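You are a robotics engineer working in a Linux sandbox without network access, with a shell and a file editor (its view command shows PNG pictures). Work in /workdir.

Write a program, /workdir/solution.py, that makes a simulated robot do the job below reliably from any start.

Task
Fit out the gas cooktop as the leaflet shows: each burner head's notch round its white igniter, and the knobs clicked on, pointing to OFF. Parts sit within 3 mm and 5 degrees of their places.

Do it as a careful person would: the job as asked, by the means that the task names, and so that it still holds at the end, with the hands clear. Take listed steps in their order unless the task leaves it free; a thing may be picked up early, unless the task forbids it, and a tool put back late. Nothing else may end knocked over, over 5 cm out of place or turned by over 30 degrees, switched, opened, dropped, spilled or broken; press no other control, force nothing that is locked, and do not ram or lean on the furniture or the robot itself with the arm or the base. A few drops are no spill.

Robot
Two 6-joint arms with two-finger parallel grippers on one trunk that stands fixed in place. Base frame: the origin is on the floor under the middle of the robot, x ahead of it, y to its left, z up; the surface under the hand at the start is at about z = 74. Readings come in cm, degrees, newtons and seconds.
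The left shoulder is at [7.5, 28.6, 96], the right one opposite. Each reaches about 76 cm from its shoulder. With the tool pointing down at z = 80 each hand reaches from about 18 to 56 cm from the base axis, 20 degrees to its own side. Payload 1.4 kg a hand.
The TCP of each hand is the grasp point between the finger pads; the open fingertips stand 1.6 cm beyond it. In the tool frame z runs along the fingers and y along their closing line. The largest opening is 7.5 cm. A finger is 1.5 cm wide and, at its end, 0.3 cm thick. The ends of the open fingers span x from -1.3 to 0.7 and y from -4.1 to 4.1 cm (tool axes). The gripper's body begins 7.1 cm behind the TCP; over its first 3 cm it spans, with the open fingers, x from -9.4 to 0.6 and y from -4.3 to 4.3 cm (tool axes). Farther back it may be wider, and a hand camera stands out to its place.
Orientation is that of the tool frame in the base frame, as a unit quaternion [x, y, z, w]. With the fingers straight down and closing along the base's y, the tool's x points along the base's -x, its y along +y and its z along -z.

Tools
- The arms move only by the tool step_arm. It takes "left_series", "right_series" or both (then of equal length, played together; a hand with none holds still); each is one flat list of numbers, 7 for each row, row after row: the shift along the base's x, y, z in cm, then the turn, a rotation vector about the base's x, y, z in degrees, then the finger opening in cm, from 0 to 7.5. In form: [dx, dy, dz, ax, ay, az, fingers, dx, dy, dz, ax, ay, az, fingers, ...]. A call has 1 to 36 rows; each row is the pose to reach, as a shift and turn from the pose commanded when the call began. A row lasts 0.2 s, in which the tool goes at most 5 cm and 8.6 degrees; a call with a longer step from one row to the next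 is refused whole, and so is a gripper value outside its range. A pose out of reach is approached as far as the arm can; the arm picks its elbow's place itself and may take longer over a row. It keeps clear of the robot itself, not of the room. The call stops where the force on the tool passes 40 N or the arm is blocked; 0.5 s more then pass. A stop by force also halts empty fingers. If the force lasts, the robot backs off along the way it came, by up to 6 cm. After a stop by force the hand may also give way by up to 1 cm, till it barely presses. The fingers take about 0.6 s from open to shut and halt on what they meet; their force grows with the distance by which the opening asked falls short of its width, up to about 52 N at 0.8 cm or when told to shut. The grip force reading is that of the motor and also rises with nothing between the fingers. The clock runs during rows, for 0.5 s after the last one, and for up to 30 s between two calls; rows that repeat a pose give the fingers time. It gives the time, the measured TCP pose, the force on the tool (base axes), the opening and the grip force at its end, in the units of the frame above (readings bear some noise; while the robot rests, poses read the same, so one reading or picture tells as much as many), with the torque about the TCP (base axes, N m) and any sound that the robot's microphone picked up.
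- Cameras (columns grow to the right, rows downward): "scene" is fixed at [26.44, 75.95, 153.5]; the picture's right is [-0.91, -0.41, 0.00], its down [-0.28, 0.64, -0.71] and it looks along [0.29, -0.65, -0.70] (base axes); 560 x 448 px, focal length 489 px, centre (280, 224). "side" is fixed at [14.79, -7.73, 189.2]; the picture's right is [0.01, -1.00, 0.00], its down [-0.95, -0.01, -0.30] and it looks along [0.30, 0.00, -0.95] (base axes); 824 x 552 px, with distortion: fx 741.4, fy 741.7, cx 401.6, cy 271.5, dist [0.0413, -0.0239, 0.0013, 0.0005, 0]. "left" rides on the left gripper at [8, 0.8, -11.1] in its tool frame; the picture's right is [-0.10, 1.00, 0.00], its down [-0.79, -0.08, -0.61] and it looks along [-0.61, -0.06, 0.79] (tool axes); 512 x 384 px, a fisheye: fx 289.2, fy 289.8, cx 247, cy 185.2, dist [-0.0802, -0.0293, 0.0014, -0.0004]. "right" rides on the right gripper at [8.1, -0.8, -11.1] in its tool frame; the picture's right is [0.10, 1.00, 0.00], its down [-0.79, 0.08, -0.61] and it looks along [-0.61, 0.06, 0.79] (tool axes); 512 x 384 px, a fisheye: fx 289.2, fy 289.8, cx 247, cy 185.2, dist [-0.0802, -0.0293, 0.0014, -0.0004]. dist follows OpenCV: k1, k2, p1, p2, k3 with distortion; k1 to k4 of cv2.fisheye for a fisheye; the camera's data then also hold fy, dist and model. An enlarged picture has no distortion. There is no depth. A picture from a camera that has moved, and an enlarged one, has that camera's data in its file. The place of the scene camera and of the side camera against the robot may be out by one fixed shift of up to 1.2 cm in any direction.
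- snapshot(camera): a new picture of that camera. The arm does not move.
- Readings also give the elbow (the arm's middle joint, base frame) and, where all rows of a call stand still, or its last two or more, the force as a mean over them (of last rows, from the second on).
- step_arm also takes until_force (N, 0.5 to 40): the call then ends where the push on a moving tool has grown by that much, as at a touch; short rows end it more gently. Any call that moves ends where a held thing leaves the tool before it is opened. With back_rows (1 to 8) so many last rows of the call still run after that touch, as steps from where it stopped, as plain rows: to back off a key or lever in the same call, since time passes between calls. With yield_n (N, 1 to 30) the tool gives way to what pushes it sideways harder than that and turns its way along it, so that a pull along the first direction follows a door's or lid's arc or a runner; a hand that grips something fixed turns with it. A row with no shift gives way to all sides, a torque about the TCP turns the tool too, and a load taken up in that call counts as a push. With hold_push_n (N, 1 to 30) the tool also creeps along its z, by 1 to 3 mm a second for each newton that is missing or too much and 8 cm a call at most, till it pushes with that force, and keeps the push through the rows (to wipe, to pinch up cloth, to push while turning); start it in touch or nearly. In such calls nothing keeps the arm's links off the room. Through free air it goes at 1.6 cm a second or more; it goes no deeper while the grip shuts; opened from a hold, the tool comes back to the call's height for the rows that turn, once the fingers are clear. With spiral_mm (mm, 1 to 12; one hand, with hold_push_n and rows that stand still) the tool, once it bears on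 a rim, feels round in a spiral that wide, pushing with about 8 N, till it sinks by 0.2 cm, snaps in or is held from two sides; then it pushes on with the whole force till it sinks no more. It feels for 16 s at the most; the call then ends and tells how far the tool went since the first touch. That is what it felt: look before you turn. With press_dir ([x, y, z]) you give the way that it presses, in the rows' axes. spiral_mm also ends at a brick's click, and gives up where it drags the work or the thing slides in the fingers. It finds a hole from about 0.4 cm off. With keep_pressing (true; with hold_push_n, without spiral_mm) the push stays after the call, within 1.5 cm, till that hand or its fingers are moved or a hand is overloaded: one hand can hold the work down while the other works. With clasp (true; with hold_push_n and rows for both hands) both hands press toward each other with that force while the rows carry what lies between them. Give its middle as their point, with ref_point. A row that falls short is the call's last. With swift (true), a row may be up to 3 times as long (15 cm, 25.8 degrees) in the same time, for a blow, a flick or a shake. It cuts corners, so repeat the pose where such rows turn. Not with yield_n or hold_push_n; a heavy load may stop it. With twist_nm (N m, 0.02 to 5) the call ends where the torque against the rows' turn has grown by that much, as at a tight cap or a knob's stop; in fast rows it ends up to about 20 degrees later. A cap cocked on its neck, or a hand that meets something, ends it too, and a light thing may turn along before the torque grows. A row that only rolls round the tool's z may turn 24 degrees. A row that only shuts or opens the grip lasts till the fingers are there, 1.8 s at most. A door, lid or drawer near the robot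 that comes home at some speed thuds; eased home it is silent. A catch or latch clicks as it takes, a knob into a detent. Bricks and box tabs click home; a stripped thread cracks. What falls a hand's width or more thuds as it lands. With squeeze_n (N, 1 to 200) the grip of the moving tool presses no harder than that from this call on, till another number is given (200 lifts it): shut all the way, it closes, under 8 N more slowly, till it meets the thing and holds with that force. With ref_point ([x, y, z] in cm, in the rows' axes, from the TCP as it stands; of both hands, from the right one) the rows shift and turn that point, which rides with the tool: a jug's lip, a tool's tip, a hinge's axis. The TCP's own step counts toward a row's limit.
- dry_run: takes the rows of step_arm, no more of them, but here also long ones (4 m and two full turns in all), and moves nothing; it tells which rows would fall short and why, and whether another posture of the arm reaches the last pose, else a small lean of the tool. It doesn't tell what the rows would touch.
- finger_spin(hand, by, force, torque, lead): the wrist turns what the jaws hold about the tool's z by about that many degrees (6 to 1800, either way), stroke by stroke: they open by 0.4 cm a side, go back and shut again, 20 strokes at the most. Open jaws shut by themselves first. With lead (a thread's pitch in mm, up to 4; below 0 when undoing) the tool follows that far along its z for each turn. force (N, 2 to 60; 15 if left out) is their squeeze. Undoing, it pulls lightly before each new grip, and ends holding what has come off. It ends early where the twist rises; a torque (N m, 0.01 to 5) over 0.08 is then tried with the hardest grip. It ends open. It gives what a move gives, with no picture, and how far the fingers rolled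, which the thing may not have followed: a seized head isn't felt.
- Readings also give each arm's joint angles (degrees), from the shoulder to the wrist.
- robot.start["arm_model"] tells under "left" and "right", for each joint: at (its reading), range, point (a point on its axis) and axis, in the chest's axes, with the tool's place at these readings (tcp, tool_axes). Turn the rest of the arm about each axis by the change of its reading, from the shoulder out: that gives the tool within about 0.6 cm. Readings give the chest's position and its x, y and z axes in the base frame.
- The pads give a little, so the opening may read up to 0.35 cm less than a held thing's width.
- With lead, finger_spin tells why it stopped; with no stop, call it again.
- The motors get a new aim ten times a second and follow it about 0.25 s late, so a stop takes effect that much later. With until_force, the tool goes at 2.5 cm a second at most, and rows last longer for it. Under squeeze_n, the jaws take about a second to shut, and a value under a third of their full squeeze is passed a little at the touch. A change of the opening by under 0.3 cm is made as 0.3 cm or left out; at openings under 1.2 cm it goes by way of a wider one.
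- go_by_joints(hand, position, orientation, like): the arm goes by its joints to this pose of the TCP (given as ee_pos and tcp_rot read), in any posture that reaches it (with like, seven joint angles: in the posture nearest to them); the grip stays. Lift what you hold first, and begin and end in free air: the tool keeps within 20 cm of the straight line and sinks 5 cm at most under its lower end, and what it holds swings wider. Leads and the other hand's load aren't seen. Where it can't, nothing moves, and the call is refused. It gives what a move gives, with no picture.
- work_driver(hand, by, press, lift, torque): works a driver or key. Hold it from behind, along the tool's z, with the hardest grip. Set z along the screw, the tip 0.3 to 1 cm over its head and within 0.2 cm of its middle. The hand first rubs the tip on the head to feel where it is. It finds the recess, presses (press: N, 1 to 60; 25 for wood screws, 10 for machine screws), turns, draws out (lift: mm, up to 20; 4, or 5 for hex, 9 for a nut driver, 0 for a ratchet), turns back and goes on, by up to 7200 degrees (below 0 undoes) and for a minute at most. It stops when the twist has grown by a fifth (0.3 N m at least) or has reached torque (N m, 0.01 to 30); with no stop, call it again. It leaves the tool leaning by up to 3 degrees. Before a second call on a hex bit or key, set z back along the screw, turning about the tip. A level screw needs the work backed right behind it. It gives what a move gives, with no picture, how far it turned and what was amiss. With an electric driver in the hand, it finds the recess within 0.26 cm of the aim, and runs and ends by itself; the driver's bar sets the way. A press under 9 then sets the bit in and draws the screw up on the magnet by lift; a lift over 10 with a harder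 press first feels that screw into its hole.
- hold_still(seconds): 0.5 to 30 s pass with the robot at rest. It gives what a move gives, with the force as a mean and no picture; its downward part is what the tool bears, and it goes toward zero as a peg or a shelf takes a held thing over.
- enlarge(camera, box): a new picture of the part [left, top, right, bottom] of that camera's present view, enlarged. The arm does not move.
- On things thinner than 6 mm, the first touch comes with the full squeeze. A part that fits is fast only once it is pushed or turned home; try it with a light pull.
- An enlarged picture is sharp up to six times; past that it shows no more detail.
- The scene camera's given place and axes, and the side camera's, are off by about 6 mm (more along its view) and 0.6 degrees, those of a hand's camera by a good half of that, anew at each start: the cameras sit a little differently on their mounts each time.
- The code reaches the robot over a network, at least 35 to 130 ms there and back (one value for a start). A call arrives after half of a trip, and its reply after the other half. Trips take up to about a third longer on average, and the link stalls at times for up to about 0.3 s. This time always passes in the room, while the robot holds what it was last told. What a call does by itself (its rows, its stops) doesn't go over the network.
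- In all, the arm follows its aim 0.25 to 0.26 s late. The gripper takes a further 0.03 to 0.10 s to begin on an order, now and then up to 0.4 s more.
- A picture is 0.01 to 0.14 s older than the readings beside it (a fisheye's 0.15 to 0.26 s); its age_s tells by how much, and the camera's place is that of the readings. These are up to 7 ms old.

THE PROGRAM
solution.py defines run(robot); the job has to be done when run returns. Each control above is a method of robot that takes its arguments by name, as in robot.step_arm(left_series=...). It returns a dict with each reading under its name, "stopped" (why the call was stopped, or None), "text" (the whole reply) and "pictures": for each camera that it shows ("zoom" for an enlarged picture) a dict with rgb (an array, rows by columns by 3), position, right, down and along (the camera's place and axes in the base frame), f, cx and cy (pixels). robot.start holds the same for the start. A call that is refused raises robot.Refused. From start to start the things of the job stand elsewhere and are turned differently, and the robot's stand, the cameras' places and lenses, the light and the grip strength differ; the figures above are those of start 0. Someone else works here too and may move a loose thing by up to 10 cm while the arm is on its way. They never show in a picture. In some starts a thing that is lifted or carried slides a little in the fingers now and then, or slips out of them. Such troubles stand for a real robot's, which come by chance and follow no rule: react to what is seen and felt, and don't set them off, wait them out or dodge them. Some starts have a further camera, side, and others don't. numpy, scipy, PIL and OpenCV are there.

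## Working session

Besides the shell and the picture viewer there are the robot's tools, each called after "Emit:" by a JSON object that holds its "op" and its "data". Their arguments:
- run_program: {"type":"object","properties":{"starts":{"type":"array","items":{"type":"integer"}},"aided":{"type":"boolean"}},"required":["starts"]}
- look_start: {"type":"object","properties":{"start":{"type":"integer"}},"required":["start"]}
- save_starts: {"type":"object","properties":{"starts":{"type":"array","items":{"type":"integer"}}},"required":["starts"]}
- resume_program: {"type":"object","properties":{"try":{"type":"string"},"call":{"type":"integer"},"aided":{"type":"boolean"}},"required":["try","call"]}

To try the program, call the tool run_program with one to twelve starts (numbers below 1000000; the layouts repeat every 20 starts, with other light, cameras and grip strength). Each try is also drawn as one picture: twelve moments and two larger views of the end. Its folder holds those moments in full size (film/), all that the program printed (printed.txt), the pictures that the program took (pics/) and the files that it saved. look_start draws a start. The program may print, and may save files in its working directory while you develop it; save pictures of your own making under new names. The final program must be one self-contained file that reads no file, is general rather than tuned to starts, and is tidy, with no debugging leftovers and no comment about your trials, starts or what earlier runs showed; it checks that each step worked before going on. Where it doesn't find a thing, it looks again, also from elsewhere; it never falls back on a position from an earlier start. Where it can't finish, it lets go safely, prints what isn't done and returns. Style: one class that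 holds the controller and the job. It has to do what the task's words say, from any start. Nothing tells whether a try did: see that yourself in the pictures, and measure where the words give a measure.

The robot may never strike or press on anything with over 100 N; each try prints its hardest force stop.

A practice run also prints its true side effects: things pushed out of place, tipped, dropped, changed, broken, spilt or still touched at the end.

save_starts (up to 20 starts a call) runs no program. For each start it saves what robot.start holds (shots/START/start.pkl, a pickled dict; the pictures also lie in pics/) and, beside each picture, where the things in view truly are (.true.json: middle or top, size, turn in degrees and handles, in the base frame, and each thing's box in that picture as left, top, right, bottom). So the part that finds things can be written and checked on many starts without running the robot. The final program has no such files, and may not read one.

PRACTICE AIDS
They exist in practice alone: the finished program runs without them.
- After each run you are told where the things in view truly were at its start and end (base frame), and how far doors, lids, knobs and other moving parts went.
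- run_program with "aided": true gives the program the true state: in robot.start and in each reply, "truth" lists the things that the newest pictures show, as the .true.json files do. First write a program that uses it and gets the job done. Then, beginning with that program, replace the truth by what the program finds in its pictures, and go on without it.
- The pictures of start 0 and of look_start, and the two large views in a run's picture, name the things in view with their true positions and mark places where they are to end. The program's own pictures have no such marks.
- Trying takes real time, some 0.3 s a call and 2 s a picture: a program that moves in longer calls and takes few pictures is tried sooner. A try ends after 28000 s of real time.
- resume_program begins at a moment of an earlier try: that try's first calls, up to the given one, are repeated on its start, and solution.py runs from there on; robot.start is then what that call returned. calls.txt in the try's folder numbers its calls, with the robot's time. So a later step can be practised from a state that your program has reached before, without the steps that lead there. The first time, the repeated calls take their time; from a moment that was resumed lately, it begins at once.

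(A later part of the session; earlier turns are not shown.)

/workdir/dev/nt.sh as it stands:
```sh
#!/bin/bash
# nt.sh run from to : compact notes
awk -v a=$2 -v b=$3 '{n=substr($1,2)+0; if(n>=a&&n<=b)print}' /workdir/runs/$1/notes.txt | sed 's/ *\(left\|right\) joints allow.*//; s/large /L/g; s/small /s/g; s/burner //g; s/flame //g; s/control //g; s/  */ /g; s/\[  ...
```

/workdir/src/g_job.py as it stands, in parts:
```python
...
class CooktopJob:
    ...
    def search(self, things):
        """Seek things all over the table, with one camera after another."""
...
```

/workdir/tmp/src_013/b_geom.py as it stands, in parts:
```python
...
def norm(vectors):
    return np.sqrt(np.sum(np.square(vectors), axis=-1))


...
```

```bash
cd /workdir && dev/nt.sh 018_start101 408 462 200
```

```text
[408] find grate s0.81 c347 d[0.13 0.11 -0.09] r[0.5 -0.2 0.2] 0.3s
[408] find cooktop s0.66 c103 d[-0.1 0.13 -0.05] r[-0. 0.2 0. ] 0.3s
[408] err [0.18 -0.86 0.34] [0.48 -0.52 1.35]
[408] => [('grate', '(63.18,-12.64,77.63 y90.0 l0.2)', True, 'truth[-0.58 0.64 0.02] y0 l0')]
[408] fill knob
[408] check_table
[409] next_move move 10.0 left T(55.88,36.21,76.06 h43.7 t25.0) -> T(43.87,24.35,76.06 h-70.0 t25.0) final=False
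[409] approach left knob T(0.37,0.06,2.06 h-170.0 t25.0)
[409] travel right T(14.00,-58.00,97.00 h-70.0 t0.0)
[410] ~r n2 d[0. 0. 0.82] r0.0 got[0. -0.06 0.84] F[0.5 0.1 -0.4] w2.79/0.0 
[411] ~r n25 d[-36.13 -43.65 7.7 ] r74.3 got[-36.12 -43.73 8. ] F[-0.7 1.4 0.1] w2.79/0.0 
[412] ~r n5 d[-9.08 -2.4 2.01] r17.7 got[-9. -2.31 1.97] F[0.1 1.3 -0.8] w2.79/0.0 
[413] ~l n2 d[0. 0. 0.] r0.0 got[0. -0.08 -0.05] F[1.6 1.7 0.4] w5.28/0.0 
[413] travel left T(55.88,36.21,76.06 h43.7 t25.0)
[414] ~l n23 d[41.76 -21.81 -16.43] r36.2 got[41.7 -21.87 -16.29] F[-1.6 -0.6 1.3] w5.28/0.0 
[415] find knob s0.88 c310 d[-0.29 0.1 0.07] r[0.6 0.3 0. ] 1.7s
[415] err [0.46 -0.88 0.2 ] [0.58 0.72 -0.85]
[415] pick left knob T(0.37,0.06,2.06 h-170.0 t25.0)
[416] ~l n7 d[0.28 0.18 -1.85] r0.7 got[0.27 0.22 -1.85] F[-0.9 0.7 0.2] w5.28/0.0 
[417] find knob s0.78 c508 d[0.02 -0.01 0.01] r[0. -0. 0.1] 1.4s
[417] err [0.48 -0.88 0.18] [0.61 0.72 -0.85]
[418] ~l n2 d[-0. -0.04 -2.76] r0.4 got[0. 0. -2.71] F[-0.2 -0.5 0.9] w5.28/0.0 {'until_force': 15} 
[419] find knob s0.70 c492 d[0.02 0. 0.03] r[0. 0. 0.] 1.5s
[419] err [0.49 -0.86 0.15] [0.65 0.75 -0.85]
[420] ~l n2 d[0. 0. 0.] r0.0 got[0.09 0.1 -0.02] F[-0.7 -0.3 1.5] w3.42/57.9 
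[421] find knob s0.61 c445 d[0.05 -0.03 0.01] r[-0.4 0.1 -0.4] 0.4s
[421] held (56.18,36.56,73.99 y-146.4 l0.1) in tool [0.63 0. 1.99] [-0.42 0. -0.91] truth[-0.68 0.54 0. ] y-146 l0
[421] set_down (44.00,24.00,74.00 y100.0 l0.0)
[421] travel left T(43.90,24.25,76.08 h-69.6 t25.0)
[422] ~l n3 d[0. 0. 3.62] r0.0 got[-0.12 -0.07 3.14] F[-0.4 -0.3 -0.6] w3.42/57.8 
[423] ~l n20 d[-11.86 -12.46 0.51] r113.4 got[-11.8 -12.22 0.67] F[-0.3 0.1 0. ] w3.42/57.8 
[424] ~l n2 d[-0.06 -0.24 -1.26] r0.6 got[-0.08 -0.5 -1.04] F[0.5 -0.6 0.9] w3.42/57.9 
[425] find knob s0.68 c489 d[0.01 0.03 -0.01] r[-0.1 0. 0.1] 0.9s
[425] held (43.96,23.74,76.71 y99.8 l0.3) in tool [0.65 -0.02 2. ] [-0.42 -0. -0.91] truth[-0.35 0.66 0.08] y100 l0
[426] find cooktop s0.47 c53 d[-0.33 -0.51 0.97] r[6.1 4.6 1.1] 1.8s
[426] err [1.41 0.21 -5.23] [-5.13 -5.18 -2. ]
[427] ~l n8 d[-0.98 -0.4 3.34] r7.9 got[-1.06 -0.5 3.33] F[0.3 0.6 -0.2] w3.42/58.3 
[427] sink left 2.70
[428] ~l n2 d[0. 0. -0.5] r0.0 got[-0.06 0.02 -0.48] F[-0.4 0.6 0.8] w3.42/57.6 
[429] ~l n2 d[0. 0. -0.5] r0.0 got[0.08 -0.03 -0.48] F[-0.5 0.2 0.6] w3.42/57.7 
[430] ~l n2 d[0. 0. -0.5] r0.0 got[-0.02 0.07 -0.54] F[-0.2 -0.3 -0.5] w3.42/58.2 
[431] ~l n2 d[0. 0. -0.5] r0.0 got[0.03 -0.02 -0.55] F[0.3 0.1 -0.3] w3.42/58.3 
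[432] ~l n2 d[0. 0. -0.5] r0.0 got[-0.02 0.01 -0.36] F[0. -0.3 0.7] w3.42/57.8 
[433] ~l n2 d[0. 0. -0.37] r0.0 got[0.09 -0.03 -0.41] F[0.4 0.2 0.8] w3.42/57.7 
[433] -> True
[433] !! TROUBLE in set_down the table does not take the part's weight 
[433] recover
[433] set_down (36.00,24.00,74.00 y-150.0 l0.0)
[433] travel left T(35.79,23.86,76.09 h40.3 t25.0)
[434] ~l n3 d[0. 0. 4.64] r0.0 got[-0.04 -0.09 4.37] F[-0.4 -0.5 -0.9] w3.42/57.7 
[435] ~l n20 d[-8.12 -0.23 0.27] r110.4 got[-8.07 -0.09 0.42] F[-1. 1.4 -0.7] w3.42/58.3 
[436] find knob s0.67 c476 d[-0.02 -0.02 0.05] r[0.2 0. -0.3] 1.1s
[436] held (36.07,24.15,76.71 y-150.2 l0.4) in tool [0.61 -0.01 1.97] [-0.42 0. -0.91] truth[-1.56 0.04 5.48] y-149 l8
[437] find cooktop s0.30 c15 d[-0.02 2.6 0.98] r[2.5 -0.6 -2.6] 0.9s
[438] ~l n7 d[-0.05 -0.16 -1.11] r0.5 got[-0.09 -0.19 -1.09] F[0.1 0.7 0.6] w3.42/57.9 
[438] sink left 3.60
[439] ~l n2 d[0. 0. -0.5] r0.0 got[-0.08 -0.02 -0.46] F[-0.5 -0.5 -0.3] w3.42/57.7 
[440] ~l n2 d[0. 0. -0.5] r0.0 got[-0.04 0.05 -0.44] F[-1.3 0.2 -0.7] w3.42/58.0 
[441] ~l n2 d[0. 0. -0.5] r0.0 got[0. -0.06 -0.45] F[-1.2 -0.9 0.3] w3.42/57.6 
[442] ~l n2 d[0. 0. -0.5] r0.0 got[-0.03 0.06 -0.54] F[0.5 1.5 0.2] w3.42/57.9 
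[443] ~l n2 d[0. 0. -0.5] r0.0 got[0.04 -0.03 -0.49] F[-0.4 -0.8 1.2] w3.42/57.5 
[444] ~l n2 d[0. 0. -0.5] r0.0 got[0.02 0.02 -0.63] F[0.2 0.5 -0.3] w3.42/57.4 
[445] ~l n2 d[0. 0. -0.5] r0.0 got[0.06 -0.04 -0.36] F[0.6 0. -0.4] w3.42/57.6 
[446] ~l n2 d[0. 0. -0.31] r0.0 got[-0.06 0.03 -0.39] F[-0.4 0.2 0.8] w3.42/58.0 
[446] -> True
[446] !! TROUBLE in set_down the table does not take the part's weight 
[446] give_up_held
[446] sink left 20
[447] ~l n2 d[0. 0. -0.5] r0.0 got[0.07 0.03 -0.5 ] F[-0.1 -0.2 1. ] w3.42/57.9 
[448] ~l n2 d[0. 0. -0.5] r0.0 got[-0.07 0.04 -0.59] F[-0.6 0.4 0.2] w3.42/57.8 
[449] ~l n2 d[0. 0. -0.5] r0.0 got[0. -0.08 -0.37] F[-0.7 0.1 0.6] w3.42/57.6 
[450] ~l n2 d[0. 0. -0.5] r0.0 got[-0.02 -0.01 -0.57] F[-0.8 -0.2 0.2] w3.42/58.0 
[451] ~l n2 d[0. 0. -0.5] r0.0 got[-0.01 0.01 -0.48] F[-0.7 0.5 0. ] w3.42/58.1 
[452] ~l n2 d[0. 0. -0.5] r0.0 got[0.01 0.03 -0.53] F[-0.4 -0.7 0.3] w3.42/57.6 
[453] ~l n2 d[0. 0. -0.5] r0.0 got[-0.01 0.09 -0.14] F[-3.3 -1.2 16.1] w3.42/57.8 
[454] ~l n2 d[0. 0. -0.5] r0.0 got[0. 0.12 -0.21] F[-3.2 -3. 27.5] w3.42/57.9 
[455] ~l n2 d[0. 0. 0.46] r0.0 got[0.07 -0.03 0.09] F[-1.9 -2. 15.9] w3.42/58.0 
[455] -> False
[455] release
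[456] ~l n2 d[0. 0. 0.] r0.0 got[-0.55 0.49 0.31] F[-2.7 0.9 7.6] w5.28/0.1 
[457] ~l n3 d[0. 0. 3.3] r0.0 got[0.57 -0.51 2.7 ] F[-0.2 1.2 -0.1] w5.31/0.0 
[458] ~l n3 d[0. 0. 5.1] r0.0 got[0.06 0. 5.06] F[0.1 0.8 -0.6] w5.31/0.1 
[458] check_table
[459] unconfirmed [('knob', '(35.90,24.22,68.56 y-149.7 l1.1)', True)]
[459] travel left T(14.00,58.00,97.00 h70.0 t0.0)
[460] ~l n18 d[-21.05 34.98 12.84] r39.7 got[-21.1 34.95 13.07] F[-0.1 -0.1 0.2] w5.31/0.2 
[460] unconfirmed [('knob', '(35.90,24.22,68.56 y-149.7 l1.1)', True)]
[460] survey side [1] [1]
[462] find knob s0.77 c201 d[0.07 0.1 -0.06] r[0.3 -0.4 0. ] 0.3s
[462] yaw -150 ev23.0
[462] find Lhead s0.20 c88 d[0.06 0.11 -0. ] r[-0. -0.1 -0.1] 0.4s
[462] find shead s0.27 c90 d[-0.64 -0.09 -0. ] r[0.1 -0.3 0.2] 0.3s
[462] find Lring s0.19 c93 d[-0.17 -0.26 -0.01] r[0. -0.2 -0. ] 0.5s
[462] find sring s0.33 c121 d[0.22 0.24 0.01] r[0.2 -0.2 -0. ] 0.3s
[462] find Lcap s0.19 c49 d[-0.42 1.13 0. ] r[-0. -0.1 0. ] 0.3s
[462] find scap s0.32 c66 d[-0.5 0.16 -0. ] r[-0.1 -0.1 -0. ] 0.2s
[462] examine side knob (34.71,23.63,74.00 y0.0 l0.0) -> ('(34.77,23.72,74.00 y-150.6 l0.0)', np.float64(0.86), 'truth[-0.57 0.58 -0.01] y-150 l0')
[462] -> [0]
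[462] next_move move 11.6 left T(66.36,37.34,75.97 h6.3 t40.0) -> T(39.39,11.65,75.97 h30.0 t40.0) final=False
[462] approach left knob T(0.12,-0.70,1.97 h100.0 t40.0)
[462] travel left T(66.36,37.34,75.97 h6.3 t40.0)
```

```bash
cd /workdir && dev/nt.sh 018_start112 492 545 190 | grep -v "examine\|find [Ls]"
```

```text
[492] next_move move 4.1 right T(39.35,-1.25,76.02 h-20.2 t35.0) -> T(46.06,-2.61,79.72 h120.1 t35.0) final=True
[492] approach right knob T(0.29,-0.50,2.02 h120.0 t35.0)
[492] travel left T(14.00,58.00,97.00 h70.0 t0.0)
[493] ~l n2 d[0. 0. 1.4] r0.0 got[-0.09 -0.05 1.44] F[-0.3 0.2 0.2] w5.26/0.0 stops so far: 1, the hardest at 44 N
[494] ~l n25 d[-25.64 49.76 10.58] r90.2 got[-25.66 49.93 10.53] F[-0.2 -1.4 -1.4] w5.26/0.0 stops so far: 1, the hardest at 44 N
[495] ~l n3 d[-5.07 2.29 1.43] r10.7 got[-5.1 2.22 1.54] F[-0.3 0.8 0.4] w5.26/0.1 stops so far: 1, the hardest at 44 N
[496] ~r n2 d[0. 0. 0.] r0.0 got[0. 0.03 -0.01] F[0.3 0.3 0.2] w5.28/0.0 stops so far: 1, the hardest at 44 N
[496] travel right T(39.35,-1.25,76.02 h-20.2 t35.0)
[497] ~r n25 d[20.28 49.19 -15.59] r57.5 got[20.13 49.35 -15.39] F[-0.6 -0.6 0. ] w5.28/0.1 stops so far: 1, the hardest at 44 N
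[498] ~r n6 d[5.32 8.3 0.07] r2.5 got[5.3 8.2 0.07] F[-0.6 -1.7 0.8] w5.28/0.0 stops so far: 1, the hardest at 44 N
[499] find knob s0.80 c267 d[0.45 0.35 -0.29] r[-0.2 -0.9 1.6] 0.3s
[499] err [0.48 -0.76 -0.01] [-0.16 0.14 -0.81]
[499] pick right knob T(0.29,-0.50,2.02 h120.0 t35.0)
[500] ~r n7 d[0.16 -0.57 -2.85] r2.2 got[0.2 -0.56 -2.75] F[-0.2 -0.1 0.3] w5.28/0.0 stops so far: 1, the hardest at 44 N
[501] find knob s0.66 c448 d[-0.01 -0.24 -0.02] r[-0. -0.1 0.2] 0.5s
[501] err [0.62 -0.95 0.01] [-0.12 0.01 -0.81]
[502] ~r n2 d[-0.19 0.18 -2.89] r0.6 got[-0.29 0.2 -2.92] F[0.1 -0.2 0.4] w5.28/0.0 {'until_force': 15} stops so far: 1, the hardest at 44 N
[503] find knob s0.71 c516 d[0.02 -0.02 0.01] r[-0. 0. 0.8] 0.4s
[503] err [0.65 -0.96 0. ] [-0.15 0.04 -0.81]
[504] ~r n2 d[0. 0. 0.] r0.0 got[0. 0.01 -0.05] F[-0.4 -1.3 0.7] w3.47/55.7 stops so far: 1, the hardest at 44 N
[505] find knob s0.62 c466 d[-0.01 0. 0.07] r[-0.1 -0.2 -0.1] 0.4s
[505] held (39.91,-1.43,74.02 y-137.2 l0.1) in tool [0.55 0.02 1.95] [-0.57 -0. -0.82] truth[-0.51 0.63 -0.03] y-140 l0
[505] insert knob (45.77,-2.12,77.70 y0.1 l0.0)
[505] travel right T(46.11,-2.69,79.61 h119.3 t35.0)
[506] ~r n4 d[0. 0. 7.48] r0.0 got[-0.01 -0.11 7.28] F[0.2 0.9 -1.9] w3.47/55.7 stops so far: 1, the hardest at 44 N
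[507] ~r n24 d[6.85 -1.34 0.2 ] r137.3 got[7.02 -1.26 0.37] F[-2.2 -0.1 0. ] w3.47/55.9 stops so far: 1, the hardest at 44 N
[508] find knob s0.62 c443 d[0.16 0.17 -0.01] r[0. -0.2 0.5] 0.3s
[508] held (46.09,-1.88,81.66 y0.8 l0.5) in tool [0.5 -0.2 1.99] [-0.57 0. -0.82] truth[-0.79 0.27 0.03] y-2 l2
[509] find cooktop s0.54 c57 d[0.3 0.39 0.39] r[1.3 -0.9 0.2] 1.0s
[509] err [0.42 -1.18 -0.08] [-1.45 0.93 -1.01]
[509] line_up (45.77,-2.12,77.70 y0.1 l0.0) 1.65
[510] ~r n7 d[-0.1 -0.03 -1.93] r2.0 got[-0.21 -0.09 -1.85] F[-0.5 0.3 0. ] w3.47/56.0 stops so far: 1, the hardest at 44 N
[511] find knob s0.69 c300 d[-0.08 -0. -0. ] r[-0.1 -0.1 0.3] 0.2s
[511] held (45.57,-2.18,79.73 y0.2 l0.3) in tool [0.47 -0.12 2.02] [-0.58 0. -0.82] truth[-0.38 0.38 0.16] y-3 l1
[511] find cooktop s0.56 c23 d[-0.09 0.12 -0.01] r[-0. -0. 0.] 0.2s
[512] find cooktop s0.49 c57 d[-0.16 0.24 0.08] r[-0. -0.5 0.3] 1.0s
[512] err [0.58 -1.36 -0.07] [-1.43 1.39 -1.29]
[513] ~r n7 d[0.03 0.23 -0.39] r0.6 got[0.06 0.14 -0.37] F[-0.5 -0.4 0.6] w3.47/56.1 stops so far: 1, the hardest at 44 N
[514] find knob s0.72 c301 d[0.02 0.04 -0.01] r[0.1 -0. -0.1] 0.2s
[514] yaw -2 ev15.7
[514] held (45.82,-2.17,79.36 y-0.1 l0.3) in tool [0.45 -0.16 2.04] [-0.58 0. -0.82] truth[-0.62 0.57 0.13] y-3 l0
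[514] find cooktop s0.56 c17 d[-0.03 0.12 0.01] r[-0. 0. -0.] 0.1s
[515] find cooktop s0.63 c61 d[0.03 -0.02 0.05] r[0. -0.3 -0.1] 0.6s
[515] err [0.59 -1.34 -0.04] [-1.47 1.74 -1.23]
[515] lower (45.77,-2.12,77.70 y0.1 l0.0)
[515] sink right 1.69
[516] ~r n2 d[0. 0. -0.5] r0.0 got[0.01 0.05 -0.52] F[0.2 0. 0. ] w3.47/55.8 stops so far: 1, the hardest at 44 N
[517] ~r n2 d[0. 0. -0.5] r0.0 got[-0.05 0.03 -0.46] F[-0.3 0.5 0.1] w3.47/56.2 stops so far: 1, the hardest at 44 N
[518] ~r n2 d[0. 0. -0.5] r0.0 got[0.04 0.03 -0.63] F[-1.4 -0.8 0.6] w3.47/56.1 stops so far: 1, the hardest at 44 N
[519] ~r n2 d[0. -0. -0.25] r0.0 got[0. 0. -0.08] F[-0.2 -0.9 2.2] w3.47/56.3 stops so far: 1, the hardest at 44 N
[519] -> True
[520] find knob s0.68 c255 d[0.01 -0.05 0.02] r[-0.1 0. 0.4] 0.2s
[520] held (45.81,-2.09,77.73 y0.4 l0.6) in tool [0.48 -0.15 2. ] [-0.58 0. -0.82] truth[-0.62 0.59 0.06] y-3 l1
[520] find cooktop s0.27 c7 d[-0.28 -0.05 0.05] r[-0. 0. -0.] 0.3s
[521] find cooktop s0.64 c47 d[-0.04 0.03 -0.08] r[0.2 0.1 0.3] 0.7s
[521] !! TROUBLE in lower the cooktop is not seen past the held part 
[521] recover
[521] set_down (36.00,-0.00,74.00 y-30.0 l0.0)
[521] travel right T(35.83,-0.76,75.91 h88.2 t35.2)
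[522] ~r n3 d[0. -0. 3.79] r0.0 got[0.14 0. 3.15] F[-0.2 0. -1.2] w3.47/55.5 stops so far: 1, the hardest at 44 N
[523] ~r n2 d[-0.14 -0. 0.64] r0.1 got[-0.18 0.03 0.74] F[0.8 0.2 -0.4] w3.47/56.2 stops so far: 1, the hardest at 44 N
[524] ~r n7 d[-10.26 1.66 -0.14] r30.9 got[-10.54 1.78 0.17] F[1.1 0.6 -0.9] w3.47/56.3 stops so far: 1, the hardest at 44 N
[525] ~r n3 d[0.28 -0.12 -5.32] r0.9 got[0.3 -0.27 -5.25] F[0.4 -0.1 0.1] w3.47/55.7 stops so far: 1, the hardest at 44 N
[526] find knob s0.68 c500 d[-0.04 0. -0.02] r[0.1 0. -0.6] 0.5s
[526] yaw -2 ev13.7
[526] held (35.99,-0.14,76.55 y-31.0 l0.2) in tool [0.48 -0.12 2.02] [-0.58 0. -0.82] truth[-0.89 0.34 -0.06] y-34 l1
[527] find cooktop s0.51 c55 d[-1.7 1.3 3.16] r[-4.8 -0.1 -1. ] 0.7s
[527] err [2.42 -2.4 -3.52] [4.69 0.2 0.19]
[528] ~r n8 d[-1.75 1.58 1.67] r4.9 got[-1.62 1.48 1.68] F[0.9 -0.9 -0.6] w3.47/56.2 stops so far: 1, the hardest at 44 N
[528] sink right 2.70
[529] ~r n2 d[0. 0. -0.5] r0.0 got[0.11 0.06 -0.51] F[0.2 0.2 0.2] w3.47/55.9 stops so far: 1, the hardest at 44 N
[530] ~r n2 d[0. 0. -0.5] r0.0 got[-0.06 -0.06 -0.55] F[0.3 0.3 0.7] w3.47/56.1 stops so far: 1, the hardest at 44 N
[531] ~r n2 d[0. 0. -0.5] r0.0 got[0.01 0.11 -0.42] F[-0.8 -0.6 0.9] w3.47/56.0 stops so far: 1, the hardest at 44 N
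[532] ~r n2 d[0. 0. -0.5] r0.0 got[-0.1 -0.04 -0.5 ] F[0. 0.2 -0.4] w3.47/56.5 stops so far: 1, the hardest at 44 N
[533] ~r n2 d[0. 0. -0.5] r0.0 got[0.04 0.1 -0.44] F[-0.1 -1. 0.1] w3.47/56.4 stops so far: 1, the hardest at 44 N
[534] ~r n2 d[0. 0. -0.36] r0.0 got[0.03 -0.04 -0.39] F[0.4 0.4 0.6] w3.47/56.3 stops so far: 1, the hardest at 44 N
[534] -> True
[534] !! TROUBLE in set_down the table does not take the part's weight 
[534] give_up_held
[534] sink right 20
[535] ~r n2 d[0. 0. -0.5] r0.0 got[-0.05 -0.04 -0.54] F[0. 0.1 -0.5] w3.47/56.3 stops so far: 1, the hardest at 44 N
[536] ~r n2 d[0. 0. -0.5] r0.0 got[0.02 0.02 -0.46] F[-0.6 0.3 0.9] w3.47/55.8 stops so far: 1, the hardest at 44 N
[537] ~r n2 d[0. 0. -0.5] r0.0 got[0.09 0.22 -0.24] F[-0.5 -1.6 5.2] w3.47/56.2 stops so far: 1, the hardest at 44 N
[538] ~r n2 d[0. 0. -0.5] r0.0 got[0.17 0.44 -0.12] F[-1.2 -4.1 12.3] w3.47/55.7 stops so far: 1, the hardest at 44 N
[539] ~r n2 d[0. 0. 0.49] r0.0 got[0.05 0. 0.11] F[-1.4 -1.1 3.1] w3.47/56.3 stops so far: 1, the hardest at 44 N
[539] -> False
[539] release
[540] ~r n2 d[0. 0. 0.] r0.0 got[-0.14 -0.2 -0.08] F[0.8 -0.2 1.9] w5.26/0.0 stops so far: 1, the hardest at 44 N
[541] ~r n3 d[0. 0. 3.79] r0.0 got[-0.32 -0.36 3.31] F[1. 0.3 -0.8] w5.26/0.0 stops so far: 1, the hardest at 44 N
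[542] ~r n2 d[0. 0. 2.85] r0.0 got[0.05 -0.1 2.87] F[-1.1 0. -0.7] w5.26/0.2 stops so far: 1, the hardest at 44 N
[542] check_table
[542] unconfirmed [('knob', '(36.47,0.74,70.68 y-30.3 l2.2)', True)]
[542] travel right T(14.00,-58.00,97.00 h-70.0 t0.0)
[543] ~r n25 d[-5.67 -49.98 10.35] r113.6 got[-5.4 -49.86 10.53] F[-1.3 -0.3 0.2] w5.26/0.0 stops so far: 1, the hardest at 44 N
[544] ~r n9 d[-14.64 -8.93 4.32] r46.2 got[-14.71 -8.93 4.36] F[-0.3 1.2 -0.4] w5.26/0.0 stops so far: 1, the hardest at 44 N
[544] unconfirmed [('knob', '(36.47,0.74,70.68 y-30.3 l2.2)', True)]
[544] survey side [1] [1]
```

```bash
cd /workdir && cat > dev/errs.py <<'EOF'
import re,glob,sys,numpy as np
np.set_printoptions(precision=2,suppress=True,linewidth=200)
R=[]
for d in sorted(sum([glob.glob(f'runs/{r}_start*') for r in sys.argv[1:]],[])):
    L=open(d+'/notes.txt').read().split('\n'); last=None; ctx=None; prev=None
    for l in L:
        for c in ('set_down','insert','pick','approach','register','line_up','lower','release'):
            if re.search(r'\]\s+'+c,l): ctx=c
        m=re.search(r'find (.*) s([\d.]+) c(\d+) d\[([^\]]*)\] r\[([^\]]*)\]',l)
        if m: last=(m.group(1),float(m.group(2)),int(m.group(3)))
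        m=re.search(r' err \[([^\]]*)\] \[([^\]]*)\]',l)
        if m:
            p=np.array(m.group(1).split(),float); r=np.array(m.group(2).split(),float)
            R.append((d[5:],l.split()[0],ctx,last,p,r,prev)); prev=(p,r)
P=np.array([r[4] for r in R]); Q=np.array([r[5] for r in R])
for nm,v in (('xy',np.linalg.norm(P[:,:2],axis=1)),('z',abs(P[:,2])),('rot',np.linalg.norm(Q,axis=1))):
    print(nm,np.percentile(v,[50,90,99,99.7,100]))
for r in R:
    if np.linalg.norm(r[4][:2])>2.6 or abs(r[4][2])>1.3 or np.linalg.norm(r[5])>6: print(*r[:6])
print(len(R))
print('weak cooktop')
for r in R:
    if r[3][0]=='cooktop' and r[3][2]<70 and r[2]!='register': print(*r[:4],r[4]-r[6][0],r[5]-r[6][1])
EOF
python3 dev/errs.py 013 015 017 018 | cut -c1-150
```

```text
xy [0.93 1.76 2.59 2.96 3.41]
z [0.36 1.04 1.97 2.51 5.23]
rot [ 3.13  5.54  6.84  7.31 14.31]
013_start14 [329] set_down ('cooktop', 0.62, 97) [-0.37  1.36 -1.04] [ -0.23 -14.28   0.95]
013_start14 [338] set_down ('control knob', 0.67, 520) [-0.37  1.36 -0.34] [ -0.23 -14.28   0.95]
013_start2 [124] release ('cooktop', 0.71, 223) [ 0.03  0.79 -1.31] [3.44 2.24 0.38]
013_start2 [269] pick ('small burner cap', 0.82, 231) [ 0.91  1.35 -1.44] [4.33 0.32 0.15]
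013_start2 [271] pick ('small burner cap', 0.86, 464) [ 0.71  1.16 -1.51] [4.36 0.23 0.16]
013_start2 [273] pick ('small burner cap', 0.85, 457) [ 0.71  1.2  -1.51] [4.36 0.26 0.15]
013_start2 [275] pick ('small burner cap', 0.84, 490) [ 0.71  1.2  -1.51] [4.36 0.29 0.15]
013_start2 [282] insert ('cooktop', 0.72, 177) [ 0.16  0.89 -1.32] [3.4  2.07 0.54]
013_start2 [293] release ('cooktop', 0.85, 171) [ 0.03  0.72 -1.39] [3.63 2.34 0.22]
013_start2 [313] pick ('control knob', 0.49, 50) [-0.33  0.31  1.97] [1.85 4.49 0.1 ]
013_start9 [313] insert ('cooktop', 0.69, 113) [ 0.79  0.37 -1.41] [ 3.1   3.66 -1.51]
013_start9 [315] line_up ('cooktop', 0.57, 138) [ 0.7   0.29 -1.45] [ 3.13  3.42 -1.48]
013_start9 [317] line_up ('cooktop', 0.56, 127) [ 0.65  0.3  -1.46] [ 3.21  3.33 -1.47]
013_start9 [319] line_up ('cooktop', 0.56, 130) [ 0.63  0.28 -1.45] [ 3.25  3.31 -1.45]
013_start9 [322] lower ('cooktop', 0.5, 114) [ 0.67  0.33 -1.46] [ 3.19  3.26 -1.39]
013_start9 [325] release ('cooktop', 0.58, 101) [ 0.76  0.26 -1.63] [ 3.29  3.15 -1.33]
015_start2 [50] approach ('cooktop', 0.78, 138) [-1.01  0.19 -1.56] [1.85 4.13 0.24]
015_start29 [12] register ('cooktop', 0.7, 452) [-0.56  2.57 -1.03] [ 2.45  2.9  -0.58]
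015_start9 [55] approach ('cooktop', 0.61, 125) [-1.16 -0.94 -2.47] [-4.68  3.07  1.85]
015_start9 [64] pick ('cooktop', 0.62, 141) [-0.56 -0.86 -1.49] [-4.37  1.16  1.13]
017_start29 [12] register ('cooktop', 0.71, 456) [-0.52  2.61 -1.06] [ 2.49  2.95 -0.42]
018_start101 [426] set_down ('cooktop', 0.47, 53) [ 1.41  0.21 -5.23] [-5.13 -5.18 -2.  ]
018_start101 [480] set_down ('cooktop', 0.61, 87) [-0.57 -1.05 -1.15] [  2.33 -12.42  -0.25]
018_start101 [489] set_down ('control knob', 0.64, 486) [-0.57 -1.05  0.26] [  2.33 -12.42  -0.25]
018_start103 [12] register ('cooktop', 0.7, 409) [ 0.03  1.76 -1.73] [ 3.66  4.27 -1.13]
018_start103 [87] approach ('large burner head', 0.82, 351) [-0.05  2.15 -0.51] [ 3.73  4.68 -1.15]
018_start103 [89] pick ('large burner head', 0.75, 566) [-0.07  2.28 -0.47] [ 3.76  4.69 -1.14]
018_start103 [91] pick ('large burner head', 0.71, 545) [ 0.01  2.5  -0.44] [ 3.79  4.65 -1.14]
018_start103 [200] insert ('cooktop', 0.82, 261) [-0.18  1.8  -1.63] [ 3.29  4.98 -1.07]
018_start103 [202] line_up ('cooktop', 0.8, 356) [-0.23  1.74 -1.64] [ 3.39  5.02 -1.13]
018_start103 [207] lower ('cooktop', 0.75, 247) [-0.23  1.81 -1.61] [ 3.31  4.87 -1.16]
018_start103 [210] release ('cooktop', 0.8, 254) [-0.18  1.89 -1.8 ] [ 3.34  4.96 -1.07]
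018_start103 [217] approach ('large flame ring', 0.83, 342) [ 0.67  2.81 -2.99] [ 6.41  2.08 -0.85]
018_start103 [219] pick ('large flame ring', 0.88, 578) [ 1.02  2.95 -3.05] [ 6.43  1.98 -0.85]
018_start103 [221] pick ('large flame ring', 0.9, 609) [ 0.91  2.91 -3.07] [ 6.42  1.97 -0.84]
018_start103 [223] pick ('large flame ring', 0.86, 589) [ 0.76  2.86 -3.06] [ 6.46  1.96 -0.84]
018_start103 [230] insert ('cooktop', 0.68, 259) [-0.16  0.78 -1.79] [ 0.65  5.56 -0.83]
018_start103 [232] line_up ('cooktop', 0.77, 232) [-0.17  0.55 -1.66] [ 0.56  5.47 -1.05]
018_start103 [234] line_up ('cooktop', 0.74, 232) [-0.16  0.57 -1.65] [ 0.5   5.49 -1.11]
018_start103 [236] line_up ('cooktop', 0.71, 219) [-0.13  0.66 -1.6 ] [ 0.53  5.45 -1.03]
018_start103 [238] line_up ('cooktop', 0.71, 227) [-0.13  0.83 -1.65] [ 0.54  5.47 -0.87]
018_start103 [241] lower ('cooktop', 0.7, 234) [-0.12  0.86 -1.64] [ 0.56  5.48 -0.83]
018_start103 [244] release ('cooktop', 0.76, 222) [-0.12  0.82 -1.78] [ 0.6   5.52 -0.81]
018_start103 [251] approach ('small flame ring', 0.87, 378) [ 0.53  2.98 -1.67] [ 5.52  3.11 -1.02]
018_start103 [253] pick ('small flame ring', 0.86, 663) [ 0.6   3.09 -1.69] [ 5.54  3.04 -1.02]
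018_start103 [255] pick ('small flame ring', 0.91, 652) [ 0.57  3.05 -1.56] [ 5.52  3.04 -1.02]
018_start103 [262] insert ('cooktop', 0.79, 156) [-0.13  1.91 -1.77] [ 3.28  4.73 -0.92]
018_start103 [264] line_up ('cooktop', 0.82, 176) [-0.27  1.7  -1.62] [ 3.29  4.92 -1.04]
018_start103 [266] line_up ('cooktop', 0.73, 180) [-0.28  1.69 -1.67] [ 3.33  5.   -1.05]
018_start103 [269] lower ('cooktop', 0.76, 194) [-0.27  1.72 -1.64] [ 3.35  4.96 -1.06]
018_start103 [272] release ('cooktop', 0.77, 245) [-0.24  1.72 -1.81] [ 3.37  4.96 -1.17]
018_start103 [313] approach ('large burner cap', 0.73, 185) [ 0.17  2.54 -0.98] [ 4.57  4.16 -1.09]
018_start103 [315] pick ('large burner cap', 0.73, 319) [ 0.11  2.5  -0.93] [ 4.51  4.11 -1.09]
018_start103 [317] pick ('large burner cap', 0.77, 351) [ 0.09  2.53 -0.94] [ 4.48  4.14 -1.1 ]
018_start103 [340] approach ('small burner cap', 0.89, 212) [ 0.41  2.56 -2.5 ] [ 5.52  3.26 -0.93]
018_start103 [342] pick ('small burner cap', 0.82, 421) [ 0.29  2.49 -2.45] [ 5.51  3.3  -0.93]
018_start103 [344] pick ('small burner cap', 0.8, 462) [ 0.3   2.57 -2.47] [ 5.49  3.31 -0.94]
018_start103 [351] insert ('cooktop', 0.72, 158) [-0.05  1.8  -2.15] [ 3.49  5.   -0.96]
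018_start103 [353] line_up ('cooktop', 0.79, 164) [-0.09  1.61 -2.03] [ 3.48  4.95 -1.03]
018_start103 [355] line_up ('cooktop', 0.77, 173) [-0.09  1.63 -2.01] [ 3.49  5.03 -1.07]
018_start103 [358] lower ('cooktop', 0.77, 179) [-0.12  1.62 -1.98] [ 3.54  5.08 -1.09]
018_start103 [361] release ('cooktop', 0.82, 161) [-0.1   1.6  -2.17] [ 3.58  5.1  -1.09]
018_start103 [368] approach ('burner grate', 0.67, 304) [ 0.2  -0.51 -1.65] [-2.26  5.74 -1.29]
018_start103 [370] pick ('burner grate', 0.66, 303) [ 0.29 -0.51 -1.64] [-2.28  5.72 -1.3 ]
018_start103 [372] pick ('burner grate', 0.64, 303) [ 0.21 -0.4  -1.64] [-2.3  5.7 -1.3]
018_start103 [380] insert ('cooktop', 0.79, 88) [-0.16  0.95 -2.07] [ 1.34  5.76 -1.09]
018_start103 [382] line_up ('cooktop', 0.57, 151) [-0.24  0.74 -1.97] [ 1.45  5.76 -1.22]
018_start103 [384] line_up ('cooktop', 0.57, 152) [-0.22  0.77 -1.99] [ 1.46  5.81 -1.24]
018_start103 [386] line_up ('cooktop', 0.57, 154) [-0.2   0.84 -2.  ] [ 1.46  5.82 -1.21]
018_start103 [389] lower ('cooktop', 0.59, 142) [-0.19  0.89 -1.99] [ 1.47  5.84 -1.14]
018_start103 [392] release ('cooktop', 0.58, 82) [-0.02  0.75 -2.1 ] [ 1.47  5.66 -1.31]
018_start105 [461] set_down ('cooktop', 0.84, 297) [ 1.59  1.16 -0.07] [ 2.84 -6.56  1.54]
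018_start105 [467] set_down ('control knob', 0.72, 431) [ 1.59  1.16 -0.2 ] [ 2.84 -6.56  1.54]
018_start106 [194] approach ('large flame ring', 0.74, 355) [ 0.77  2.74 -0.74] [ 2.52  4.13 -0.13]
018_start106 [196] pick ('large flame ring', 0.83, 725) [ 0.62  2.63 -0.75] [ 2.6   4.11 -0.12]
018_start106 [198] pick ('large flame ring', 0.85, 714) [ 0.63  2.62 -0.75] [ 2.55  4.14 -0.12]
018_start106 [420] insert ('cooktop', 0.67, 120) [ 0.61  2.59 -1.1 ] [1.94 4.47 1.31]
018_start106 [444] set_down ('control knob', 0.65, 481) [ 0.63  2.62 -1.2 ] [ 2.55  4.14 -0.12]
018_start106 [447] release ('control knob', 0.71, 484) [ 0.63  2.63 -1.24] [ 2.64  4.44 -0.13]
018_start112 [12] register ('cooktop', 0.68, 444) [ 1.06  0.76 -1.37] [4.56 3.1  0.06]
018_start112 [149] insert ('cooktop', 0.7, 306) [ 0.67  0.3  -1.11] [4.12 4.39 0.14]
018_start112 [151] line_up ('cooktop', 0.7, 339) [ 0.63  0.21 -1.08] [4.19 4.5  0.1 ]
018_start112 [153] line_up ('cooktop', 0.65, 307) [ 0.63  0.19 -1.16] [4.19 4.54 0.09]
018_start112 [155] line_up ('cooktop', 0.65, 310) [ 0.65  0.22 -1.14] [4.21 4.51 0.05]
018_start112 [159] lower ('cooktop', 0.61, 161) [ 0.66  0.28 -1.11] [4.19 4.56 0.08]
018_start112 [162] release ('cooktop', 0.71, 232) [ 0.62  0.25 -1.26] [4.3  4.47 0.21]
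018_start112 [168] approach ('small burner head', 0.69, 315) [ 0.45 -0.31 -0.17] [ 1.17  6.83 -0.07]
018_start112 [170] pick ('small burner head', 0.71, 562) [ 0.32 -0.46 -0.22] [ 1.58  7.19 -0.05]
018_start112 [172] pick ('small burner head', 0.7, 550) [ 0.3  -0.53 -0.25] [ 1.43  7.17 -0.06]
018_start112 [174] pick ('small burner head', 0.6, 480) [ 0.24 -0.57 -0.25] [ 1.52  7.   -0.05]
018_start112 [189] set_down ('small burner head', 0.62, 509) [ 0.24 -0.57 -0.09] [ 1.52  7.   -0.05]
018_start112 [363] approach ('burner grate', 0.6, 266) [ 0.57 -0.78 -1.85] [ 0.77  5.78 -0.08]
018_start112 [365] pick ('burner grate', 0.63, 274) [ 0.61 -1.07 -1.81] [ 0.77  5.82 -0.08]
018_start112 [367] pick ('burner grate', 0.64, 352) [ 0.61 -1.11 -1.87] [ 0.69  5.71 -0.09]
018_start112 [369] pick ('burner grate', 0.57, 254) [ 0.58 -1.06 -1.86] [ 0.68  5.61 -0.09]
018_start112 [377] insert ('cooktop', 0.72, 72) [ 0.73  0.13 -1.85] [3.99 4.63 0.53]
018_start112 [379] line_up ('cooktop', 0.52, 161) [ 0.7   0.09 -1.73] [4.12 4.54 0.46]
018_start112 [381] line_up ('cooktop', 0.5, 138) [ 0.76  0.17 -1.75] [4.18 4.51 0.49]
018_start112 [383] lower ('cooktop', 0.5, 125) [ 0.73  0.15 -1.78] [4.13 4.44 0.52]
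018_start112 [386] release ('cooktop', 0.51, 78) [ 0.86  0.08 -1.86] [3.99 4.51 0.62]
018_start112 [527] set_down ('cooktop', 0.51, 55) [ 2.42 -2.4  -3.52] [4.69 0.2  0.19]
018_start112 [593] approach ('control knob', 0.63, 230) [ 1.17  1.25 -0.55] [5.54 2.44 0.24]
018_start112 [595] pick ('control knob', 0.55, 352) [ 1.09  1.13 -0.62] [5.5  2.53 0.24]
018_start112 [597] pick ('control knob', 0.54, 365) [ 1.09  1.17 -0.59] [5.63 2.55 0.24]
018_start112 [609] line_up ('cooktop', 0.74, 94) [ 0.91  0.97 -0.72] [ 5.48  2.49 -0.26]
018_start112 [611] line_up ('cooktop', 0.73, 93) [ 0.88  0.95 -0.69] [ 5.49  2.49 -0.3 ]
018_start113 [15] register ('cooktop', 0.71, 450) [-1.89  0.62  1.47] [ 0.95 -4.32  0.54]
018_start113 [295] insert ('cooktop', 0.76, 160) [-0.75  0.06 -1.5 ] [ 0.85  3.91 -0.43]
018_start113 [297] line_up ('cooktop', 0.63, 156) [-0.78 -0.2  -1.49] [ 1.    3.86 -0.59]
018_start113 [299] line_up ('cooktop', 0.65, 144) [-0.78 -0.21 -1.47] [ 0.99  3.85 -0.62]
018_start113 [302] lower ('cooktop', 0.62, 123) [-0.77 -0.21 -1.45] [ 0.96  3.77 -0.59]
018_start113 [305] release ('cooktop', 0.61, 110) [-0.6  -0.23 -1.51] [ 0.87  3.66 -0.87]
018_start113 [313] approach ('burner grate', 0.74, 307) [-1.99 -0.75  1.6 ] [-1.81 -4.26  0.64]
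018_start113 [315] pick ('burner grate', 0.65, 274) [-2.04 -0.76  1.54] [-1.68 -4.34  0.63]
018_start113 [317] pick ('burner grate', 0.71, 297) [-2.05 -0.71  1.53] [-1.81 -4.25  0.64]
018_start113 [319] pick ('burner grate', 0.59, 253) [-2.05 -0.75  1.57] [-1.69 -4.43  0.63]
018_start113 [333] line_up ('cooktop', 0.62, 106) [-2.18  0.17  1.32] [ 0.1  -3.13  0.15]
018_start113 [335] lower ('cooktop', 0.59, 106) [-2.21  0.21  1.32] [ 0.08 -3.17  0.04]
018_start113 [338] release ('cooktop', 0.56, 109) [-2.28  0.14  1.43] [ 0.5  -3.39  0.15]
018_start116 [15] register ('cooktop', 0.66, 385) [ 0.18 -2.21 -1.57] [-5.64  2.48  0.13]
018_start116 [155] approach ('small burner head', 0.73, 273) [-0.31 -2.65 -0.58] [-6.86  1.28  0.03]
018_start116 [157] pick ('small burner head', 0.69, 499) [-0.25 -2.77 -0.63] [-6.75  1.26  0.03]
018_start116 [159] pick ('small burner head', 0.71, 524) [-0.12 -2.91 -0.64] [-6.74  1.21  0.03]
018_start116 [161] pick ('small burner head', 0.71, 565) [-0.09 -2.95 -0.59] [-6.73  1.18  0.03]
018_start116 [212] set_down ('cooktop', 0.66, 121) [ 0.03 -2.48 -0.41] [-6.07  2.78  1.04]
018_start116 [218] set_down ('small burner head', 0.78, 655) [ 0.03 -2.48 -0.37] [-6.07  2.78  1.04]
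018_start116 [221] release ('small burner head', 0.72, 548) [-0.06 -2.44 -0.47] [-6.12  2.86  1.04]
018_start116 [308] insert ('cooktop', 0.78, 351) [-0.55 -1.37 -0.86] [-4.3   4.28  0.9 ]
018_start116 [310] line_up ('cooktop', 0.78, 437) [-0.45 -1.67 -0.79] [-4.34  4.28  0.51]
018_start116 [312] line_up ('cooktop', 0.77, 400) [-0.48 -1.62 -0.83] [-4.36  4.26  0.53]
018_start116 [316] lower ('cooktop', 0.71, 224) [-0.49 -1.6  -0.81] [-4.39  4.24  0.6 ]
018_start116 [319] release ('cooktop', 0.79, 245) [-0.51 -1.56 -0.94] [-4.39  4.33  0.6 ]
018_start116 [337] insert ('cooktop', 0.75, 133) [-0.21 -1.99 -1.83] [-5.91  2.8   0.04]
018_start116 [339] line_up ('cooktop', 0.74, 163) [-0.07 -2.28 -1.75] [-6.12  2.97  0.02]
018_start116 [341] line_up ('cooktop', 0.75, 168) [-0.1  -2.2  -1.78] [-6.2   3.08  0.12]
018_start116 [343] line_up ('cooktop', 0.72, 168) [-0.05 -2.27 -1.79] [-6.22  3.09  0.1 ]
018_start116 [347] lower ('cooktop', 0.74, 167) [-0.03 -2.29 -1.71] [-6.22  3.02  0.1 ]
018_start116 [350] release ('cooktop', 0.79, 166) [-0.07 -2.22 -1.94] [-6.13  2.98 -0.01]
018_start116 [369] line_up ('cooktop', 0.79, 210) [-0.47 -1.61 -0.86] [-4.28  4.21  0.38]
018_start116 [371] line_up ('cooktop', 0.77, 214) [-0.47 -1.63 -0.81] [-4.32  4.19  0.43]
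018_start116 [373] line_up ('cooktop', 0.75, 228) [-0.46 -1.61 -0.8 ] [-4.34  4.18  0.46]
018_start116 [379] release ('cooktop', 0.82, 261) [-0.55 -1.61 -1.02] [-4.38  4.34  0.5 ]
018_start116 [396] insert ('cooktop', 0.73, 166) [-0.19 -2.03 -1.82] [-5.93  2.69  0.06]
018_start116 [398] line_up ('cooktop', 0.77, 151) [-0.08 -2.24 -1.77] [-6.08  2.86  0.07]
018_start116 [400] line_up ('cooktop', 0.75, 156) [-0.04 -2.24 -1.79] [-6.14  2.98  0.08]
018_start116 [402] line_up ('cooktop', 0.79, 152) [-0.13 -2.15 -1.8 ] [-6.15  3.    0.14]
018_start116 [405] lower ('cooktop', 0.72, 158) [-0.1  -2.19 -1.8 ] [-6.21  3.03  0.17]
018_start116 [408] release ('cooktop', 0.83, 144) [-0.05 -2.18 -1.95] [-6.18  2.96  0.07]
018_start116 [424] insert ('cooktop', 0.74, 208) [-0.4  -1.3  -1.49] [-4.13  4.31 -0.05]
018_start116 [426] line_up ('cooktop', 0.73, 278) [-0.3  -1.44 -1.41] [-4.07  4.3  -0.15]
018_start116 [428] line_up ('cooktop', 0.71, 267) [-0.31 -1.55 -1.39] [-4.06  4.3  -0.24]
018_start116 [430] line_up ('cooktop', 0.76, 277) [-0.3  -1.47 -1.37] [-4.06  4.3  -0.16]
018_start116 [432] line_up ('cooktop', 0.72, 273) [-0.3  -1.53 -1.39] [-4.04  4.29 -0.22]
018_start116 [435] lower ('cooktop', 0.76, 251) [-0.33 -1.43 -1.37] [-4.02  4.33 -0.14]
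018_start116 [438] release ('cooktop', 0.77, 262) [-0.32 -1.5  -1.52] [-4.06  4.4  -0.21]
018_start116 [462] line_up ('cooktop', 0.64, 117) [ 0.01 -0.23 -1.42] [ 3.19  3.13 -1.53]
018_start116 [464] line_up ('cooktop', 0.64, 129) [-0.04 -0.29 -1.39] [ 3.29  3.09 -1.46]
018_start116 [467] lower ('cooktop', 0.54, 103) [-0.01 -0.26 -1.36] [ 3.31  2.99 -1.44]
018_start116 [470] release ('cooktop', 0.6, 105) [ 0.17 -0.19 -1.4 ] [ 3.33  2.87 -1.42]
018_start116 [478] approach ('burner grate', 0.72, 335) [-0.05 -0.39 -1.63] [-1.06  5.24  0.77]
018_start116 [480] pick ('burner grate', 0.75, 344) [-0.02 -0.34 -1.58] [-1.16  5.33  0.77]
018_start116 [482] pick ('burner grate', 0.73, 341) [-0.01 -0.31 -1.59] [-1.11  5.28  0.77]
018_start116 [491] insert ('cooktop', 0.87, 66) [-0.36 -1.41 -1.82] [-4.52  4.7   0.21]
018_start116 [493] line_up ('cooktop', 0.58, 157) [-0.28 -1.57 -1.71] [-4.37  4.66 -0.13]
018_start116 [495] line_up ('cooktop', 0.6, 167) [-0.28 -1.64 -1.7 ] [-4.43  4.6  -0.27]
018_start116 [498] lower ('cooktop', 0.6, 150) [-0.31 -1.52 -1.66] [-4.53  4.56 -0.31]
018_start116 [501] release ('cooktop', 0.58, 116) [-0.19 -1.38 -1.81] [-4.38  4.52 -0.38]
1996
weak cooktop
013_start14 [296] line_up ('cooktop', 0.71, 55) [ 0.   -0.04  0.05] [-0.01 -0.01 -0.05]
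013_start14 [303] lower ('cooktop', 0.72, 57) [ 0.01 -0.02  0.13] [-0.01  0.01 -0.07]
013_start14 [308] lower ('cooktop', 0.7, 61) [0.03 0.02 0.03] [-0.01  0.   -0.03]
013_start14 [312] release ('cooktop', 0.7, 58) [-0.07  0.   -0.2 ] [ 0.41 -0.48  0.03]
013_start14 [371] line_up ('cooktop', 0.58, 59) [-0.07 -0.03  0.03] [ 0.01 -0.05 -0.01]
013_start17 [385] line_up ('cooktop', 0.77, 51) [-0.01  0.04  0.07] [ 0.    0.01 -0.05]
013_start17 [403] release ('cooktop', 0.76, 69) [-0.11  0.01 -0.01] [0.23 0.43 0.17]
013_start17 [434] lower ('cooktop', 0.66, 66) [-0.05 -0.04  0.02] [0.01 0.04 0.03]
013_start17 [438] release ('cooktop', 0.7, 62) [-0.13  0.09 -0.24] [ 0.39 -0.15 -0.53]
013_start9 [389] release ('cooktop', 0.66, 68) [-0.15  0.16 -0.16] [-0.26  0.23  0.21]
015_start2 [63] set_down ('cooktop', 0.74, 52) [-0.21 -0.15  0.51] [ 0.07  0.11 -0.18]
015_start29 [70] set_down ('cooktop', 0.64, 66) [ 1.3  -0.06  0.21] [ 1.49 -2.65  0.22]
018_start101 [63] set_down ('cooktop', 0.72, 61) [-0.26  0.11  0.1 ] [-0.21  0.17 -0.11]
018_start101 [180] set_down ('cooktop', 0.61, 52) [-0.07  0.14 -0.14] [ 0.15  0.51 -0.62]
018_start101 [426] set_down ('cooktop', 0.47, 53) [ 0.92  1.07 -5.38] [-5.78 -5.93 -1.15]
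018_start103 [410] insert ('cooktop', 0.88, 64) [-0.2   0.82 -0.44] [0.92 0.92 0.48]
018_start103 [475] line_up ('cooktop', 0.56, 66) [-0.04 -0.06  0.08] [ 0.13 -0.07 -0.22]
018_start103 [477] line_up ('cooktop', 0.6, 63) [-0.09 -0.05  0.01] [ 0.09 -0.06 -0.13]
018_start103 [479] line_up ('cooktop', 0.64, 64) [0.02 0.04 0.01] [ 0.03 -0.04 -0.07]
018_start103 [481] line_up ('cooktop', 0.59, 67) [ 0.01  0.03 -0.04] [ 0.   -0.03  0.  ]
018_start103 [486] lower ('cooktop', 0.62, 59) [0.01 0.02 0.05] [-0.01 -0.01 -0.03]
018_start103 [491] lower ('cooktop', 0.61, 58) [0.03 0.05 0.09] [-0.03 -0.01 -0.02]
018_start103 [494] release ('cooktop', 0.6, 63) [ 0.    0.14 -0.22] [-0.11 -0.35  0.29]
018_start104 [517] line_up ('cooktop', 0.74, 60) [0.1  0.08 0.02] [-0.03 -0.05  0.04]
018_start105 [248] set_down ('cooktop', 0.46, 57) [ 0.66 -0.97 -0.87] [ 0.84 -3.18  0.89]
018_start106 [422] line_up ('cooktop', 0.59, 65) [-0.11 -0.22 -0.04] [ 0.09 -0.06 -0.03]
018_start106 [424] line_up ('cooktop', 0.61, 59) [-0.01 -0.01  0.03] [ 0.06 -0.06 -0.05]
018_start108 [279] insert ('cooktop', 0.93, 58) [-0.04  0.47 -0.39] [1.71 0.27 0.07]
018_start108 [373] line_up ('cooktop', 0.62, 60) [-0.02  0.01  0.06] [-0.13  0.01 -0.02]
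018_start108 [375] line_up ('cooktop', 0.6, 54) [-0.07 -0.05 -0.02] [ 0.   -0.07  0.07]
018_start108 [377] line_up ('cooktop', 0.57, 56) [-0.01 -0.01 -0.02] [ 0.07 -0.07 -0.01]
018_start108 [423] lower ('cooktop', 0.57, 54) [-0.07  0.03  0.13] [-0.06  0.    0.04]
018_start108 [429] lower ('cooktop', 0.58, 57) [-0.06  0.02  0.04] [0. 0. 0.]
018_start110 [357] line_up ('cooktop', 0.57, 60) [ 0.04 -0.03  0.03] [-0.03  0.06  0.02]
018_start110 [424] line_up ('cooktop', 0.79, 66) [ 0.14 -0.22  0.02] [ 0.05 -0.01 -0.18]
018_start110 [426] line_up ('cooktop', 0.8, 69) [ 0.03 -0.05  0.01] [-0.05 -0.04 -0.07]
018_start110 [432] lower ('cooktop', 0.73, 66) [0.02 0.04 0.14] [-0.04 -0.09 -0.04]
018_start110 [437] lower ('cooktop', 0.67, 69) [-0.08  0.16 -0.02] [-0.1  -0.09  0.12]
018_start111 [332] line_up ('cooktop', 0.49, 68) [-0.13 -0.15 -0.16] [ 0.07 -0.08 -0.01]
018_start111 [403] lower ('cooktop', 0.43, 64) [0.05 0.03 0.11] [-0.05  0.   -0.04]
018_start111 [408] lower ('cooktop', 0.43, 64) [0.04 0.05 0.  ] [-0.08  0.02  0.04]
018_start112 [509] insert ('cooktop', 0.54, 57) [-0.23 -0.22 -0.08] [-1.3   0.89 -0.2 ]
018_start112 [512] line_up ('cooktop', 0.49, 57) [ 0.16 -0.18  0.01] [ 0.02  0.46 -0.28]
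018_start112 [515] line_up ('cooktop', 0.63, 61) [0.01 0.02 0.03] [-0.04  0.35  0.06]
018_start112 [527] set_down ('cooktop', 0.51, 55) [ 1.83 -1.06 -3.48] [ 6.16 -1.54  1.42]
018_start112 [624] release ('cooktop', 0.63, 61) [-0.14  0.05 -0.09] [-0.04  0.1  -0.18]
018_start113 [393] line_up ('cooktop', 0.68, 62) [-0.18 -0.23  0.07] [ 0.21  0.12 -0.19]
018_start116 [491] insert ('cooktop', 0.87, 66) [-0.35 -1.1  -0.23] [-3.41 -0.58 -0.56]
018_start116 [522] line_up ('cooktop', 0.66, 66) [ 0.06 -0.06 -0.04] [-0.03 -0.04  0.09]
018_start116 [524] line_up ('cooktop', 0.67, 55) [ 0.   -0.01 -0.01] [-0.03 -0.05  0.06]
```

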